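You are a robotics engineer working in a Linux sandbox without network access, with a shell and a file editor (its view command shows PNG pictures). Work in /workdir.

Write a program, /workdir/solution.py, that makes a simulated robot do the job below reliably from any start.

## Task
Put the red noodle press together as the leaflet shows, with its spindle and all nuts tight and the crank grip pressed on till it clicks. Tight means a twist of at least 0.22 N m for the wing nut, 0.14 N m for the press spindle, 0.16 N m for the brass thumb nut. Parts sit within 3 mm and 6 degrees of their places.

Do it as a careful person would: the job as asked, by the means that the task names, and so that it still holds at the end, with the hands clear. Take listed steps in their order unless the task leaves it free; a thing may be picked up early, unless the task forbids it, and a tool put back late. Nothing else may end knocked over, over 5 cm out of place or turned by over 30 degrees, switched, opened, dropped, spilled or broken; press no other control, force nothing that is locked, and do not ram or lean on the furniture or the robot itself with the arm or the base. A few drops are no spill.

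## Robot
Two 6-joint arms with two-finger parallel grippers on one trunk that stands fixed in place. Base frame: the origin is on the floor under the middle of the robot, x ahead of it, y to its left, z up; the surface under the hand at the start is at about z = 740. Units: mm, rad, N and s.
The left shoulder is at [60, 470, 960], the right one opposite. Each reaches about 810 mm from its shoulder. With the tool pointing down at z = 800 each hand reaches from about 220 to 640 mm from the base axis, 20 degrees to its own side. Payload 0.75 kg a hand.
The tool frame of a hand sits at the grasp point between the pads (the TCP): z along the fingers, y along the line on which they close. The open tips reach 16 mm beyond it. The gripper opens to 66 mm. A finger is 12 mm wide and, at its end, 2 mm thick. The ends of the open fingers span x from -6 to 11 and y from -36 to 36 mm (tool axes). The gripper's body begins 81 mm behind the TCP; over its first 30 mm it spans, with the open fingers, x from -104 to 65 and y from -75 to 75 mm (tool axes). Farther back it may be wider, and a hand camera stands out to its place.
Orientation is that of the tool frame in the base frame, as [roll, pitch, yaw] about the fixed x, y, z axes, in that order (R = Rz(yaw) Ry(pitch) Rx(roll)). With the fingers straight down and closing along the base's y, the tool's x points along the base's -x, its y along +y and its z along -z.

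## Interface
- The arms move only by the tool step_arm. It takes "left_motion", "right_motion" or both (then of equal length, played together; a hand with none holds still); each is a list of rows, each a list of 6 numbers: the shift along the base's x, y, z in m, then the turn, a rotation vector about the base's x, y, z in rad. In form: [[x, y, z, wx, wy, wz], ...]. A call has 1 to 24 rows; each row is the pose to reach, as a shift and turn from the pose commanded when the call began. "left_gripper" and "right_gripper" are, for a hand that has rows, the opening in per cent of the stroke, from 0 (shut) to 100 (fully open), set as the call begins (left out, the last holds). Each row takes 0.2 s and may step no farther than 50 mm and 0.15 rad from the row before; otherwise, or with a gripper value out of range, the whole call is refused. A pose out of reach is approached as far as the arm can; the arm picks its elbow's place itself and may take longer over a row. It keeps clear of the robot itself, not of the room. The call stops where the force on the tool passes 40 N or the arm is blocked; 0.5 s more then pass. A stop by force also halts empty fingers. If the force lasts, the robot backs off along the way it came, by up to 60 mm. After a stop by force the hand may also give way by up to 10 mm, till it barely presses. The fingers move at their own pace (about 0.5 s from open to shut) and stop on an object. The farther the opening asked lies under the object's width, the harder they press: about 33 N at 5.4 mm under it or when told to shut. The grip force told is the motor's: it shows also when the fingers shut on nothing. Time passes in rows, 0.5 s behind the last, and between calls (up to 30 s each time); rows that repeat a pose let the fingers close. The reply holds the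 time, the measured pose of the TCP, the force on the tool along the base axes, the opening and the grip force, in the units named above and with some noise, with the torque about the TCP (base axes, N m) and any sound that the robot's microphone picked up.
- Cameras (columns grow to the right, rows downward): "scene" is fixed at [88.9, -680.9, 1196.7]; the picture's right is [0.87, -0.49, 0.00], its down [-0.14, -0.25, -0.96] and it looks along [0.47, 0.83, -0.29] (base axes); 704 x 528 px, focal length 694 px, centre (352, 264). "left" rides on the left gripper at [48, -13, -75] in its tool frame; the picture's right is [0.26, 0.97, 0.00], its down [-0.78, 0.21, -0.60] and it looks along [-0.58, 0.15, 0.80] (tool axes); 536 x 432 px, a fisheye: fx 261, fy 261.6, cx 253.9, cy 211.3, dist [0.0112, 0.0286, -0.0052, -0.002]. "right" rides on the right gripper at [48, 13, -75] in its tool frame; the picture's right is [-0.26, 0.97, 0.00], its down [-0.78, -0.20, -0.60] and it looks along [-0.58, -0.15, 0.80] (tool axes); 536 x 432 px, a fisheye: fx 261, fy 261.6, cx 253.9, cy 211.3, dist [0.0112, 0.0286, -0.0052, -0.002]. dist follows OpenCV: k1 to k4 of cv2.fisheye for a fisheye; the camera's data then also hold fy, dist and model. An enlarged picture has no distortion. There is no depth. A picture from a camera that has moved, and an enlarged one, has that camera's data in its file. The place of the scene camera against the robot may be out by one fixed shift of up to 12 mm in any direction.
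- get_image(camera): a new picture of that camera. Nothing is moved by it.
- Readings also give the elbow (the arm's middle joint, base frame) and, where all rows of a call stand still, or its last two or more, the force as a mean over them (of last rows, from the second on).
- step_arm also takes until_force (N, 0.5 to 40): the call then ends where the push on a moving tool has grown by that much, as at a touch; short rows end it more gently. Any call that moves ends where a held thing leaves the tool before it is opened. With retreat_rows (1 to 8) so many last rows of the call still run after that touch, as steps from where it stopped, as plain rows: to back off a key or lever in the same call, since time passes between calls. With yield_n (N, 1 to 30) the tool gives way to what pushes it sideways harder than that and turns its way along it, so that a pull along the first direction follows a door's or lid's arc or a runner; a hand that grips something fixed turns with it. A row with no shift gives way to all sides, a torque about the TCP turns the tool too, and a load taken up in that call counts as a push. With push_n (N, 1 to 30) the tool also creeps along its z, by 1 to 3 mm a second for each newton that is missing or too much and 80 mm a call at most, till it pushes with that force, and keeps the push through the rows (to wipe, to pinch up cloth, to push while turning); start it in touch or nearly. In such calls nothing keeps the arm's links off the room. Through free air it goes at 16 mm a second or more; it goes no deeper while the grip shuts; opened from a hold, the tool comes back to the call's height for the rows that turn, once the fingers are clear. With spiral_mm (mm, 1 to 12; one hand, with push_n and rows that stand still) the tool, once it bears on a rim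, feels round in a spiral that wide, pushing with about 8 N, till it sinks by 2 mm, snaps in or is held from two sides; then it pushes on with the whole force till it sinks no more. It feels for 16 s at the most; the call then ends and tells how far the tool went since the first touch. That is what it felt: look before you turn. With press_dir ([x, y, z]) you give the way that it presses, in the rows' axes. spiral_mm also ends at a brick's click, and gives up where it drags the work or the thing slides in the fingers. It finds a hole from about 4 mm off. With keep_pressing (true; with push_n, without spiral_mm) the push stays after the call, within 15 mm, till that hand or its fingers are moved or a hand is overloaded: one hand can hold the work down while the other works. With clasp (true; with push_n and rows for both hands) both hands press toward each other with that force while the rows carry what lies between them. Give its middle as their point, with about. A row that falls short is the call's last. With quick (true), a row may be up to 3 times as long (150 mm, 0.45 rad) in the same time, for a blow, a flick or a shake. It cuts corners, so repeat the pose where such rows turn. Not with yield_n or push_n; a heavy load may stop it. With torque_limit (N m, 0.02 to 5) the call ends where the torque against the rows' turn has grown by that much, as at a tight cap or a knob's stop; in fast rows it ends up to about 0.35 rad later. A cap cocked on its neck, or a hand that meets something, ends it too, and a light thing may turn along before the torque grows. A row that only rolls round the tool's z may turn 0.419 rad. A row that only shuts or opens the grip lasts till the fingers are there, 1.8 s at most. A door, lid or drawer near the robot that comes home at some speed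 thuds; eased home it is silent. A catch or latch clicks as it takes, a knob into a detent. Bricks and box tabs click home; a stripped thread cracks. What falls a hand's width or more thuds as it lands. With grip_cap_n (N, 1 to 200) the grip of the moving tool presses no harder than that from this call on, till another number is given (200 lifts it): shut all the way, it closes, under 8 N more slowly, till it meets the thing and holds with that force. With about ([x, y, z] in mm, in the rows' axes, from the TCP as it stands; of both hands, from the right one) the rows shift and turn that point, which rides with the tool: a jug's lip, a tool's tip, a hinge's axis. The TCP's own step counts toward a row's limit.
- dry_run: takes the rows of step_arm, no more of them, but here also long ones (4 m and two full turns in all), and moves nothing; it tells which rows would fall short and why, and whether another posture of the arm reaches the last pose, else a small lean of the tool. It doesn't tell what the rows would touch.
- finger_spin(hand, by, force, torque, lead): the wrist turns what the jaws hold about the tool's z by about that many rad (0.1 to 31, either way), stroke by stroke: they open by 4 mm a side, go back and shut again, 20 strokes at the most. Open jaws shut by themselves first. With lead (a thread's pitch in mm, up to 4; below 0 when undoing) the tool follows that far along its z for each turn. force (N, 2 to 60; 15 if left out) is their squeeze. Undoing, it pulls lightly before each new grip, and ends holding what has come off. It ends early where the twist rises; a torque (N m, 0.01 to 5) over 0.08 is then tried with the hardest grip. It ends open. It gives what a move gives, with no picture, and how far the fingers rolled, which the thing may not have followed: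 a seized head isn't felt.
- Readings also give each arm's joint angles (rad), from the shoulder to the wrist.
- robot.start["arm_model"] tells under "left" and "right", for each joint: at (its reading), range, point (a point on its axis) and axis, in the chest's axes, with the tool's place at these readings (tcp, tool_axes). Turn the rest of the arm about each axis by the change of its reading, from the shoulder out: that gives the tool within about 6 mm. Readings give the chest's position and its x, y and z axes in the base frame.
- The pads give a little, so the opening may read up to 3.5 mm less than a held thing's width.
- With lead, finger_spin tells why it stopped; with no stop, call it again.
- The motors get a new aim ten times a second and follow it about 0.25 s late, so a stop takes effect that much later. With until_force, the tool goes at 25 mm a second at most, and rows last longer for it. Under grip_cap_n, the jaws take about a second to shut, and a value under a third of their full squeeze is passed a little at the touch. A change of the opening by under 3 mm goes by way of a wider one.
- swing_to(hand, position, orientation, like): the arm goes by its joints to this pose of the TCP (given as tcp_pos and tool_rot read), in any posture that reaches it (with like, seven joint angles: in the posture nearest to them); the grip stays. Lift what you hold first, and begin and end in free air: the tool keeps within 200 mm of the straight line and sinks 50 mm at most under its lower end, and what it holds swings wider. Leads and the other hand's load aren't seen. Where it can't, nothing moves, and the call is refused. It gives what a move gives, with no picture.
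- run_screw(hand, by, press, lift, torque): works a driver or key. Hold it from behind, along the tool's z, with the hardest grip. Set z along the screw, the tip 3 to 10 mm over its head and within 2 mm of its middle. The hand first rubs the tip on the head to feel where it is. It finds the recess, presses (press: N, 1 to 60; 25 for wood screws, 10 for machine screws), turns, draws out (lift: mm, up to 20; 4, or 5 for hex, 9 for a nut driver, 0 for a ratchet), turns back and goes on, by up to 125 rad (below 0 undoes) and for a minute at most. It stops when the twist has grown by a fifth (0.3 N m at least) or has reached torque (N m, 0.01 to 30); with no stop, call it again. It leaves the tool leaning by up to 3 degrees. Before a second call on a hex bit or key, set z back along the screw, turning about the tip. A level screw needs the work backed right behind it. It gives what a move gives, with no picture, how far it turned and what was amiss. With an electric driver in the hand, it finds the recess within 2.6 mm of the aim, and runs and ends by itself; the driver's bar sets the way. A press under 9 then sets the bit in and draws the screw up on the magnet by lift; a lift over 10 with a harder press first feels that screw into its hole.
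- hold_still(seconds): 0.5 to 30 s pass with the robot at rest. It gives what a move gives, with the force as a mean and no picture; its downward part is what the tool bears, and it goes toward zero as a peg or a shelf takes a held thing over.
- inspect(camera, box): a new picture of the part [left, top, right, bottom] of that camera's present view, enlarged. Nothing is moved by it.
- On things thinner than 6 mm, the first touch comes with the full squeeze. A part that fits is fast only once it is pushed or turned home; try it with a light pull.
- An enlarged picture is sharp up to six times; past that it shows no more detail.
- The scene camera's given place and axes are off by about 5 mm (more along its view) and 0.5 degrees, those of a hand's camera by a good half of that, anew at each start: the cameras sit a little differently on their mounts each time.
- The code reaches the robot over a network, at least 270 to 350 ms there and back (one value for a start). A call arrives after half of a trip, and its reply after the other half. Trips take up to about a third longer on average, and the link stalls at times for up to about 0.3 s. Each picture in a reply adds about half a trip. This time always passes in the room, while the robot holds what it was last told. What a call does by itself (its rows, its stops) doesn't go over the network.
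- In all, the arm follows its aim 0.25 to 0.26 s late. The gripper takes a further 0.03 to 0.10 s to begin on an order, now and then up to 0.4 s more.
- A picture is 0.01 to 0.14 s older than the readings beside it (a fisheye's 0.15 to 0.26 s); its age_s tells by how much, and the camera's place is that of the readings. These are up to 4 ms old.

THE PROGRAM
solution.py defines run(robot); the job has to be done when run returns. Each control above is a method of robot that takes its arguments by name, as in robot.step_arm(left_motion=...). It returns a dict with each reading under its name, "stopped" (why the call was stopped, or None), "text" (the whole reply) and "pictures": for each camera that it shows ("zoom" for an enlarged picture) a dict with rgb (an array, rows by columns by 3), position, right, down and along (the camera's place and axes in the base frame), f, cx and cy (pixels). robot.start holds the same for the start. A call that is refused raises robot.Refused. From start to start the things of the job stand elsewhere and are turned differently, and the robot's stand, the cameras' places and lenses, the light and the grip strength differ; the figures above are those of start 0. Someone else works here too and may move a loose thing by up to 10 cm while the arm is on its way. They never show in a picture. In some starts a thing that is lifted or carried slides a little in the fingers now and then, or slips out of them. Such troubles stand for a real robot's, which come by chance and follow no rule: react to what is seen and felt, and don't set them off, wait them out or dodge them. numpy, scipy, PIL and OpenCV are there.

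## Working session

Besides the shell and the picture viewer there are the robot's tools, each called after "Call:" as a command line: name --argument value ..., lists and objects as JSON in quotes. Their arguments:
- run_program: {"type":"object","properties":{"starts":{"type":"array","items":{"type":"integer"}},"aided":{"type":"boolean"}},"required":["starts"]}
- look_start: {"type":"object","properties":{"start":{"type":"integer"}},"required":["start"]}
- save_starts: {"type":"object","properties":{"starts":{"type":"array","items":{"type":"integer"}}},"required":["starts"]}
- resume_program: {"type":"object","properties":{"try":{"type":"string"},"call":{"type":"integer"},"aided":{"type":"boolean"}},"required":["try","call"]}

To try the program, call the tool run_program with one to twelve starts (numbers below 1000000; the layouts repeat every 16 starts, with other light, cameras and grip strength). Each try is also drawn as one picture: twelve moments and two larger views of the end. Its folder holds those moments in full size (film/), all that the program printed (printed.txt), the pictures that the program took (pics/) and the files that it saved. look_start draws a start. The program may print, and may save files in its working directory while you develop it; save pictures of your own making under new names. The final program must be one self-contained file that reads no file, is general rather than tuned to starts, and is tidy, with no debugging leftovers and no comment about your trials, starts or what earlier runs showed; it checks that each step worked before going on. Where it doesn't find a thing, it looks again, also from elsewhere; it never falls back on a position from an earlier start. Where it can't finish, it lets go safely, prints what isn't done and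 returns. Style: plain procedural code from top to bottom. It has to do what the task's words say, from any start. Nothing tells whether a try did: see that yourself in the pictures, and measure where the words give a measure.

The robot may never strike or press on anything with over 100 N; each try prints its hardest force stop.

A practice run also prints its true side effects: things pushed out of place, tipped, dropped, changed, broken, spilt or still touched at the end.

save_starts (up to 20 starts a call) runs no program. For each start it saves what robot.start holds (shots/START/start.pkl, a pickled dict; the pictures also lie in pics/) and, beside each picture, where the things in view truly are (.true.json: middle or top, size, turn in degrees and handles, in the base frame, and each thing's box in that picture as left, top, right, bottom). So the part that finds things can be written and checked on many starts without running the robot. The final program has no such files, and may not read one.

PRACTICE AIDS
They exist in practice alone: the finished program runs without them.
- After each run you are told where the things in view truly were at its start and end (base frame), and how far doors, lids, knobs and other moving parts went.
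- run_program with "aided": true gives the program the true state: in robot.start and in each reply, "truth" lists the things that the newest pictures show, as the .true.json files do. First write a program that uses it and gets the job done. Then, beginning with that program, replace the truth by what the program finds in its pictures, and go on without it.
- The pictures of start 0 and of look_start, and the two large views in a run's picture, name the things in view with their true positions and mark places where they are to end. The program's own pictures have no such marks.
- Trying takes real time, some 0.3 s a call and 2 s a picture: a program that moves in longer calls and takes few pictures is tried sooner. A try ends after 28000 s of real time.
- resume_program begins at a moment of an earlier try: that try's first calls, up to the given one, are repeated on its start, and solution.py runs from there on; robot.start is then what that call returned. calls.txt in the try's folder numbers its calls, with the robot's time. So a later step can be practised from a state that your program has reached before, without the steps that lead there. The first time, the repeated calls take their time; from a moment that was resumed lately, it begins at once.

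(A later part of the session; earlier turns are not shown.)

View /tmp/a.png

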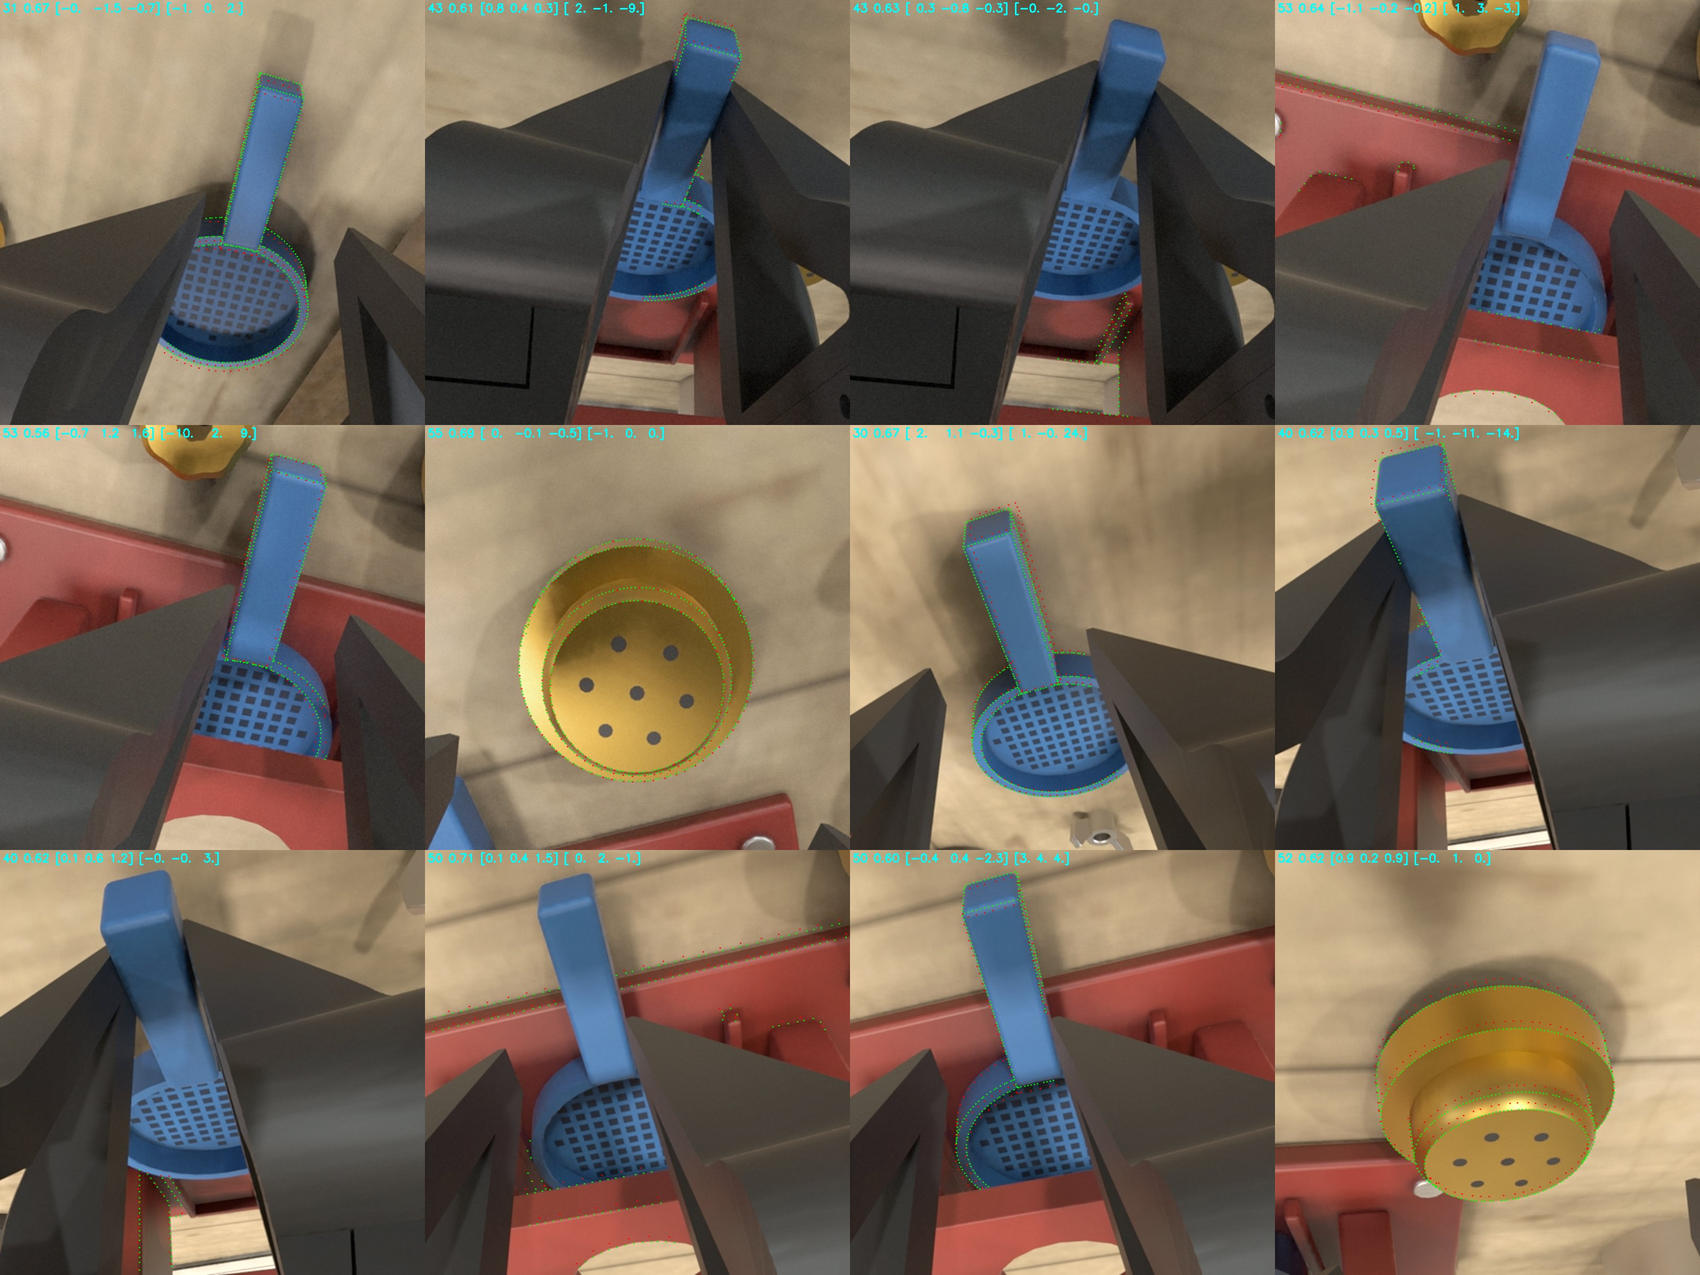

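```bash
cd /workdir; ls -la . src devsrc runs; wc -l src/* devsrc/*
```

```text
.:
total 124
drwxr-xr-x  8 agent agent  4096 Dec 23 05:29 .
drwxr-xr-x 22 root  root   4096 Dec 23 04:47 ..
-rwxr-xr-x  1 agent agent   350 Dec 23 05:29 build.sh
-rw-r--r--  1 agent agent  3064 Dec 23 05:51 dev.py
drwxr-xr-x  2 agent agent  4096 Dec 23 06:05 devsrc
-rw-r--r--  1 agent agent   396 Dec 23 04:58 mont.py
drwxr-xr-x  2 agent agent  4096 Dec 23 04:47 pics
drwxr-xr-x 23 agent agent  4096 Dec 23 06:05 runs
drwxr-xr-x 18 agent agent  4096 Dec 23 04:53 shots
-rw-r--r--  1 agent agent 73870 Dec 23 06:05 solution.py
drwxr-xr-x  2 agent agent  4096 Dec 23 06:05 src
drwxr-xr-x  3 agent agent  4096 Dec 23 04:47 start0

devsrc:
total 24
drwxr-xr-x 2 agent agent 4096 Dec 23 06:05 .
drwxr-xr-x 8 agent agent 4096 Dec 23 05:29 ..
-rw-r--r-- 1 agent agent 5223 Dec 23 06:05 harness.py
-rw-r--r-- 1 agent agent 1203 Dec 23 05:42 m1.py
-rw-r--r-- 1 agent agent 2420 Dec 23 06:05 m2.py

runs:
total 92
drwxr-xr-x 23 agent agent 4096 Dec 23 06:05 .
drwxr-xr-x  8 agent agent 4096 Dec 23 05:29 ..
drwxr-xr-x  4 agent agent 4096 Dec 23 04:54 002_start0
drwxr-xr-x  4 agent agent 4096 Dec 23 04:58 003_start0
drwxr-xr-x  4 agent agent 4096 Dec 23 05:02 004_start0
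drwxr-xr-x  4 agent agent 4096 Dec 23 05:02 004_start1
drwxr-xr-x  4 agent agent 4096 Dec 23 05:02 004_start2
drwxr-xr-x  4 agent agent 4096 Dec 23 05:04 005_start0
drwxr-xr-x  4 agent agent 4096 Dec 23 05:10 006_start0
drwxr-xr-x  5 agent agent 4096 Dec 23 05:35 007_start0
drwxr-xr-x  5 agent agent 4096 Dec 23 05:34 007_start12
drwxr-xr-x  5 agent agent 4096 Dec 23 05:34 007_start4
drwxr-xr-x  5 agent agent 4096 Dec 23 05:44 008_start17
drwxr-xr-x  5 agent agent 4096 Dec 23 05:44 008_start18
drwxr-xr-x  5 agent agent 4096 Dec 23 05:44 008_start19
drwxr-xr-x  5 agent agent 4096 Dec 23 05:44 008_start21
drwxr-xr-x  5 agent agent 4096 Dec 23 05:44 008_start22
drwxr-xr-x  5 agent agent 4096 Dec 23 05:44 008_start23
drwxr-xr-x  5 agent agent 4096 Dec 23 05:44 008_start24
drwxr-xr-x  5 agent agent 4096 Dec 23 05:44 008_start25
drwxr-xr-x  5 agent agent 4096 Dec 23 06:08 009_start0
drwxr-xr-x  5 agent agent 4096 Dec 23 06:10 009_start1
drwxr-xr-x  5 agent agent 4096 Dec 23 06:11 009_start12

src:
total 100
drwxr-xr-x 2 agent agent  4096 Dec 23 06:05 .
drwxr-xr-x 8 agent agent  4096 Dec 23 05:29 ..
-rw-r--r-- 1 agent agent  1687 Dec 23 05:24 a_base.py
-rw-r--r-- 1 agent agent  3028 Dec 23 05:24 b_shapes.py
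-rw-r--r-- 1 agent agent  9260 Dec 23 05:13 c_fit.py
-rw-r--r-- 1 agent agent  4762 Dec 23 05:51 d_parts.py
-rw-r--r-- 1 agent agent  7145 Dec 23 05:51 e_arm.py
-rw-r--r-- 1 agent agent  8610 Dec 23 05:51 f_move.py
-rw-r--r-- 1 agent agent  6136 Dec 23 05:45 g_look.py
-rw-r--r-- 1 agent agent 10047 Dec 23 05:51 h_survey.py
-rw-r--r-- 1 agent agent  7051 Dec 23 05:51 i_plan.py
-rw-r--r-- 1 agent agent  8501 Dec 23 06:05 j_handle.py
-rw-r--r-- 1 agent agent  1347 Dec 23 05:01 kin0.py
   69 src/a_base.py
   63 src/b_shapes.py
  182 src/c_fit.py
   83 src/d_parts.py
  144 src/e_arm.py
  181 src/f_move.py
  120 src/g_look.py
  199 src/h_survey.py
  139 src/i_plan.py
  194 src/j_handle.py
   26 src/kin0.py
   93 devsrc/harness.py
   19 devsrc/m1.py
   38 devsrc/m2.py
 1550 total
```

```bash
cd /workdir; cat src/a_base.py src/d_parts.py src/e_arm.py
```

```text
"""Assemble the noodle press with two soft arms, guided by their hand cameras.

Lengths are in mm, angles in rad, poses are 4 x 4 matrices.
"""
import cv2
import numpy as np
from scipy.optimize import least_squares
from scipy.sparse.csgraph import dijkstra
from scipy.spatial import ConvexHull
from scipy.spatial.transform import Rotation

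TABLE = 740.0
HANDS = ("left", "right")
UP = np.array([0.0, 0.0, 1.0])
DEG = np.pi / 180


# ---------------------------------------------------------------- poses

def frame(position=(0, 0, 0), turn=(0, 0, 0)):
    """The pose with this position and rotation vector."""
    pose = np.eye(4)
    pose[:3, :3] = cv2.Rodrigues(np.array(turn, float))[0]
    pose[:3, 3] = position
    return pose


def upright(x, y, z, yaw=0.0):
    return frame((x, y, z), (0, 0, yaw))


def inverse(pose):
    back = np.eye(4)
    back[:3, :3] = pose[:3, :3].T
    back[:3, 3] = -pose[:3, :3].T @ pose[:3, 3]
    return back


def carry(pose, points):
    return np.asarray(points, float) @ pose[:3, :3].T + pose[:3, 3]


def rotation_vector(pose):
    return Rotation.from_matrix(pose[:3, :3]).as_rotvec()


def yaw_of(pose):
    return np.arctan2(pose[1, 0] - pose[0, 1], pose[0, 0] + pose[1, 1])


def lean_of(pose):
    return np.arccos(np.clip(pose[2, 2], -1, 1))


def wrap(angle, period=2 * np.pi):
    return (angle + period / 2) % period - period / 2


def about(pivot, shift=(0, 0, 0), turn=(0, 0, 0)):
    """The motion that turns about the pivot and then shifts."""
    motion = frame(turn=turn)
    motion[:3, 3] = np.asarray(pivot) + shift - motion[:3, :3] @ pivot
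    return motion


def length(vector):
    return np.linalg.norm(vector, axis=-1)


# ---------------------------------------------------------------- the things of the job
# Each stands upright on z = 0 of its own frame. The stand's x points away from the robot.

POST_Y = 58.0
SQUARE = [(1, 1), (1, -1), (-1, -1), (-1, 1)]
ON_EDGE = frame(turn=(np.pi / 2, 0, 0))
WING = [(7, 2.1), (18.6, 8.3), (19.8, 18.5), (16.5, 21.6), (6.6, 12)]

CORES = {
    "sieve": shape(lathe([(35, 0), (35, 14)]), circle(31.5, 14)),
    "die": lathe([(20.3, 0), (20.3, 6), (27, 6), (27, 16), (20.8, 16), (20.8, 25.5), (18.8, 28)], rims=[0, 2, 3, 5, 6]),
    "ring": hoop(21.3, 27, 0, 6.8),
    "barrel": shape(lathe([(26, 0), (26, 75)]), circle(22.7, 75)),
    "piston": lathe([(19.5, 0), (21, 1.8), (21, 33.1), (20.3, 34)], rims=[1, 2]),
    "cross head": shape(lathe([(12, 16), (12, 20)]), circle(7.3, 20)),
    "wing nut": shape(lathe([(8, 0), (8, 12)]), circle(4.7, 12)),
    "spindle": shape(lathe([(5.8, 0), (5.8, 86), (14, 86), (14, 102)], rims=[0, 2, 3]),
                     lathe([(3.8, 120), (3.8, 133), (3, 134)], rims=[2])),
    "wheel": shape(hoop(38, 45, 0, 10), lathe([(13, 0), (13, 22)], rims=[1])),
    "thumb nut": shape(lathe([(9, 0), (9, 7), (13.4, 7), (13.4, 18), (11.7, 20)], rims=[0, 2, 4]), circle(4.1, 20)),
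    "crank grip": lathe([(8, 0), (8, 22), (9, 29.7), (6, 36)], rims=[0, 3]),
    "tub": lathe([(26, 0), (26, 56), (28, 56), (28, 68)], rims=[0, 2, 3]),
    "block": shape(box(-30, 30, -30, 30, 0, 49), circle(7.3, 49)),
}
PIN = lathe([(3.2, 10), (3.2, 30)], 40.5, 0)
SHAPES = {
    **CORES,
    "sieve": shape(CORES["sieve"], box(-88, -33, -6.8, 6.8, 0, 16.6)),
    "cross head": shape(CORES["cross head"], box(-15, 15, -73, 73, 0, 16),
                        circle(4.8, 16, 0, POST_Y), circle(4.8, 16, 0, -POST_Y)),
    "wing nut": shape(CORES["wing nut"],
                      *[prism([(side * x, z) for x, z in WING], -1.7, 1.7, ON_EDGE) for side in (1, -1)]),
    "spindle": shape(CORES["spindle"], box(-4.9, 4.9, -4.9, 4.9, 102, 120)),
    "wheel": shape(CORES["wheel"], PIN,
                   *[line((5.4 * a, 5.4 * b, 22), (5.4 * b, -5.4 * a, 22)) for a, b in SQUARE],
                   *[prism([(12, -3.7), (38.5, -3.7), (38.5, 3.7), (12, 3.7)], 1, 7.6, upright(0, 0, 0, k * np.pi / 2))
                     for k in range(4)]),
    "thumb nut": shape(lathe([(9, 0), (9, 7), (13.4, 7), (13.4, 18), (11.5, 20)], rims=[0]),
                       *[circle(r, z, lobes=-0.03) for r, z in ((13.6, 7), (13.6, 18), (11.7, 20), (4.1, 20))]),
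    "stand": shape(box(-54.7, 54.7, -89.5, 89.5, 0, 8), box(-36, 36, -72, 72, 62.3, 72), circle(21, 72),
                   *[lathe([(4.3, 8), (4.3, 10.4)], 43 * a, 78 * b, [1]) for a, b in SQUARE],
                   *[piece for side in (1, -1) for piece in (
                       box(-29.6, 29.6, side * 50.3, side * 65.3, 8, 62.3),
                       box(-39.8, 35.5, side * 36.5, side * 40.2, 8, 14.8),
                       lathe([(6.3, 72), (6.3, 200.2), (3.7, 200.2), (3.7, 229), (2.9, 230)],
                             0, side * POST_Y, [0, 1, 4]))]),
}
# The turn after which a thing looks the same again; round things aren't listed.
PERIODS = {"sieve": 2 * np.pi, "cross head": np.pi, "wing nut": np.pi, "spindle": np.pi / 2,
           "wheel": 2 * np.pi, "thumb nut": np.pi / 4, "block": np.pi / 2, "stand": np.pi}
# Brightness, redness and blueness against the table, the plainest things first.
TINTS = {"sieve": (-0.38, -0.4, 0.51), "wheel": (-0.8, -0.06, 0.15), "cross head": (-0.54, 0.47, 0.11),
         "ring": (-0.25, 0.4, -0.36), "die": (0.11, 0.06, -0.36), "piston": (0.32, -0.09, 0.12),
         "barrel": (-0.13, -0.04, 0.07), "thumb nut": (-0.19, 0.1, -0.41), "block": (-0.16, 0.08, -0.11),
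         "crank grip": (-0.27, 0.07, -0.13), "wing nut": (-0.19, -0.05, 0.1)}
SEARCH_ORDER = tuple(TINTS)
# The leaflet's order. Each part has its mate, its seat in the mate's frame, and how far it goes in.
SEATS = {
    "sieve": ("stand", (0, 0, 8), 0),
    "die": ("stand", (0, 0, 66), 6),
    "ring": ("die", (0, 0, 16), 12),
    "barrel": ("die", (0, 0, 22.8), 5.2),
    "piston": ("barrel", (0, 0, 55), 20),
    "cross head": ("stand", (0, 0, 200.2), 30),
    "wing nut 1": ("stand", (0, POST_Y, 216.2), 14),
    "wing nut 2": ("stand", (0, -POST_Y, 216.2), 14),
    "spindle": ("cross head", (0, 0, -22), 42),
    "wheel": ("spindle", (0, 0, 102), 32),
    "thumb nut": ("spindle", (0, 0, 124), 10),
    "crank grip": ("wheel", (40.5, 0, 10), 20),
}
PARTS = tuple(SEATS)


def kind_of(name):
    return name.rstrip(" 0123456789")


def bodies_of(job, without=()):
    """(shape, pose) of all things that stand on the table or sit on the press."""
    return [(SHAPES[kind_of(name)], pose) for name, pose in job["things"].items() if name not in without]


# ---------------------------------------------------------------- the arm and the room it needs
# Joints: waist, shoulder, elbow, forearm roll, wrist pitch, wrist roll.

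UPPER_ARM, FOREARM, HAND = np.array([59.55, 0, 300]), 300.0, 199.74
JOINT_AXES = (2, 1, 1, 2, 1, 2)
JOINT_LOW = np.array([-2.6, -1.6, 0.55, -2.8, 0.28, -2.8])
JOINT_HIGH = np.array([2.6, 1.15, 2.9, 2.8, 2.05, 2.8])
STROKE = 66.0
TIP = np.array([2.6, 0.0, 16.0])


def turning(axis, angles):
    """Poses turned by the angles about one of the coordinate axes."""
    poses = np.tile(np.eye(4), np.shape(angles) + (1, 1))
    a, b = (axis + 1) % 3, (axis + 2) % 3
    poses[..., a, a] = poses[..., b, b] = np.cos(angles)
    poses[..., b, a] = np.sin(angles)
    poses[..., a, b] = -poses[..., b, a]
    return poses


def links(arm, joints):
    """The frame behind each joint, and last that of the tool."""
    frames, pose = [], frame(arm["shoulder"])
    for index, reach in enumerate((0 * UP, UPPER_ARM, FOREARM * UP, 0 * UP, 0 * UP, HAND * UP)):
        frames.append(pose @ turning(JOINT_AXES[index], joints[..., index]))
        pose = frames[-1] @ frame(reach)
    return frames + [pose]


def tool_at(arm, joints):
    return links(arm, joints)[-1]


def joints_for(arm, poses):
    """The joints that give the tool these poses, with the elbow up and the wrist bent forward."""
    wrist = poses[..., :3, 3] - HAND * poses[..., :3, 2] - arm["shoulder"]
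    upper, kink = length(UPPER_ARM), np.arctan2(UPPER_ARM[0], UPPER_ARM[2])
    waist = np.arctan2(wrist[..., 1], wrist[..., 0])
    bend = np.arccos(np.clip((length(wrist) ** 2 - upper ** 2 - FOREARM ** 2) / (2 * upper * FOREARM), -1, 1))
    rise = (np.arctan2(length(wrist[..., :2]), wrist[..., 2])
            - np.arctan2(FOREARM * np.sin(bend), upper + FOREARM * np.cos(bend)))
    rest = turning(1, -rise - bend) @ turning(2, -waist) @ poses
    return np.stack([waist, rise - kink, bend + kink, np.arctan2(rest[..., 1, 2], rest[..., 0, 2]),
                     np.arccos(np.clip(rest[..., 2, 2], -1, 1)), np.arctan2(rest[..., 2, 1], -rest[..., 2, 0])], -1)


def in_range(joints):
    return np.all((joints > JOINT_LOW) & (joints < JOINT_HIGH), axis=-1)


def strain(joints):
    """A cost for postures in which the arm is nearly stretched or the wrist nearly straight."""
    return (3 * np.maximum(1.15 - joints[..., 2], 0) ** 2 + 3 * np.maximum(0.7 - joints[..., 4], 0) ** 2
            + 0.05 * joints[..., 3] ** 2 + 0.02 * joints[..., 5] ** 2)


def heading(azimuth, tilt):
    """The tool's turn with its fingers tilted from straight down toward the azimuth, camera below."""
    return turning(2, azimuth) @ turning(1, np.pi - np.asarray(tilt))


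def shifted(poses, shift):
    poses = np.array(poses) + np.zeros(np.shape(shift)[:-1] + (4, 4))
    poses[..., :3, 3] += shift
    return poses


def rest_pose(arm):
    return shifted(heading(0, 0.3), arm["shoulder"] + (220, 0, 130))


def other_arm(job, arm):
    return job["arms"][HANDS[1 - HANDS.index(arm["hand"])]]


def finger_corners(opening, z):
    """The corners of both fingers' sections at the given z of the tool."""
    wide = np.interp(z, (-81, -60, -52, 16), (22, 26, 27, 5.6))
    inner, outer = np.interp(z, (-81, 16), (7, 0)), np.interp(z, (-81, -48, 16), (26, 26, 2))
    return np.array([[(TIP[0] + x * wide, side * (opening / 2 + y), z) for x in (-1, 1) for y in (inner, outer)]
                     for side in (1, -1)])


def fingertips(opening):
    """The three edges of each fingertip that the hand's camera sees against the room."""
    edges = (((7.0, 0, 16.4), (-1.6, 0, 16.4)), ((-2.6, 0.1, 15.4), (-10.4, 2.2, -9.6)), ((8.0, 2, 15.4), (13.5, 12, -9.6)))
    return shape(*[line(*[(x, side * (opening / 2 + y), z) for x, y, z in edge]) for edge in edges for side in (1, -1)])


def fingers(opening):
    """The fingers as a shape that hides things, drawn a little thicker than they are."""
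    corners = np.concatenate([finger_corners(opening, z) for z in (-81, -52, 16)], 1)
    swell = 1.2 * np.array([(a, b, c) for a, b in SQUARE for c in (1, -1)])
    return shape({"solids": [solid((finger[:, None] + swell).reshape(-1, 3)) for finger in corners]})


def hand_balls(arm, opening):
    """Balls (x, y, z, radius) in the tool frame that cover the hand."""
    corners = np.stack([finger_corners(opening, z) for z in np.linspace(-80, 16, 13)])
    points = np.concatenate([corners, (corners[:, :, :2] + corners[:, :, 2:]) / 2], 2).reshape(-1, 3)
    rail = [(x, y, -93, 13) for x in (-10, 10) for y in np.linspace(-66, 66, 9)]
    wrist = [(0, 0, -115, 34), (-10, 0, -135, 34), (0, 0, -165, 32), (0, 0, -200, 36), (-50, 0, -125, 22)]
    housing = [(x, y, z, 17) for x, z in ((-72, -130), (-90, -115), (-92, -128)) for y in (-10, 10)]
    camera = [(55, arm["lens"][1, 3], -80, 12), (38, arm["lens"][1, 3], -80, 7), (26, arm["lens"][1, 3], -82, 7)]
    return np.r_[np.c_[points, np.zeros(len(points))], rail, wrist, housing, camera]


def distance_to(bodies, points):
    """Signed distance of the points from the nearest of the bodies."""
    nearest = np.full(points.shape[:-1], 1e3)
    for body, pose in bodies:
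        blocks = np.array(body["blocks"])
        local = carry(inverse(pose), points)
        near = length(local) < (length(blocks[:, :3]) + length(blocks[:, 3:6]) + blocks[:, 6]).max() + 70
        beyond = abs(local[near][:, None] - blocks[:, :3]) - blocks[:, 3:6]
        aside = length(np.maximum(beyond[..., :2], 0)) + np.minimum(beyond[..., :2].max(-1), 0) - blocks[:, 6]
        gaps = np.stack([aside, beyond[..., 2]], -1)
        gaps = length(np.maximum(gaps, 0)) + np.minimum(gaps.max(-1), 0)
        nearest[near] = np.minimum(nearest[near], gaps.min(-1))
    return nearest


def clearance(job, arm, joints, opening, bodies, load=None):
    """For each posture, the least room between the arm, with its load (name, pose in the tool), and all else."""
    frames = links(arm, joints)
    balls = hand_balls(arm, opening)
    tips = balls[:, 2] > -10
    if load:
        points = carry(load[1], np.concatenate(SHAPES[kind_of(load[0])]["edges"])[::9, :3])
        balls = np.r_[balls, np.c_[points, np.zeros(len(points))]]
        tips = np.r_[tips, np.zeros(len(points), bool)]
    centres = np.einsum("...ij,nj->...ni", frames[-1][..., :3, :3], balls[:, :3]) + frames[-1][..., None, :3, 3]
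    share = np.array([[0.4], [0.55], [0.7], [0.85]])
    forearm = frames[2][..., None, :3, 3] * (1 - share) + frames[3][..., None, :3, 3] * share
    centres = np.concatenate([centres, forearm], -2)
    radii, tips = np.r_[balls[:, 3], [40] * 4], np.r_[tips, [False] * 4]
    x, y, z = np.moveaxis(carry(inverse(job["things"]["stand"]), centres), -1, 0)
    # The fingertips may come near the table; the leaflet leans behind the stand and a cupboard stands beside it.
    surroundings = np.minimum.reduce([z + 8 * tips, 175 + 0.45 * z - x, np.maximum.reduce([370 - y, z - 260, -60 - x]),
                                      length(centres - carry(rest_pose(other_arm(job, arm)), (-20, 0, -90))) - 125])
    return (np.minimum(distance_to(bodies, centres), surroundings) - radii).min(-1)
```

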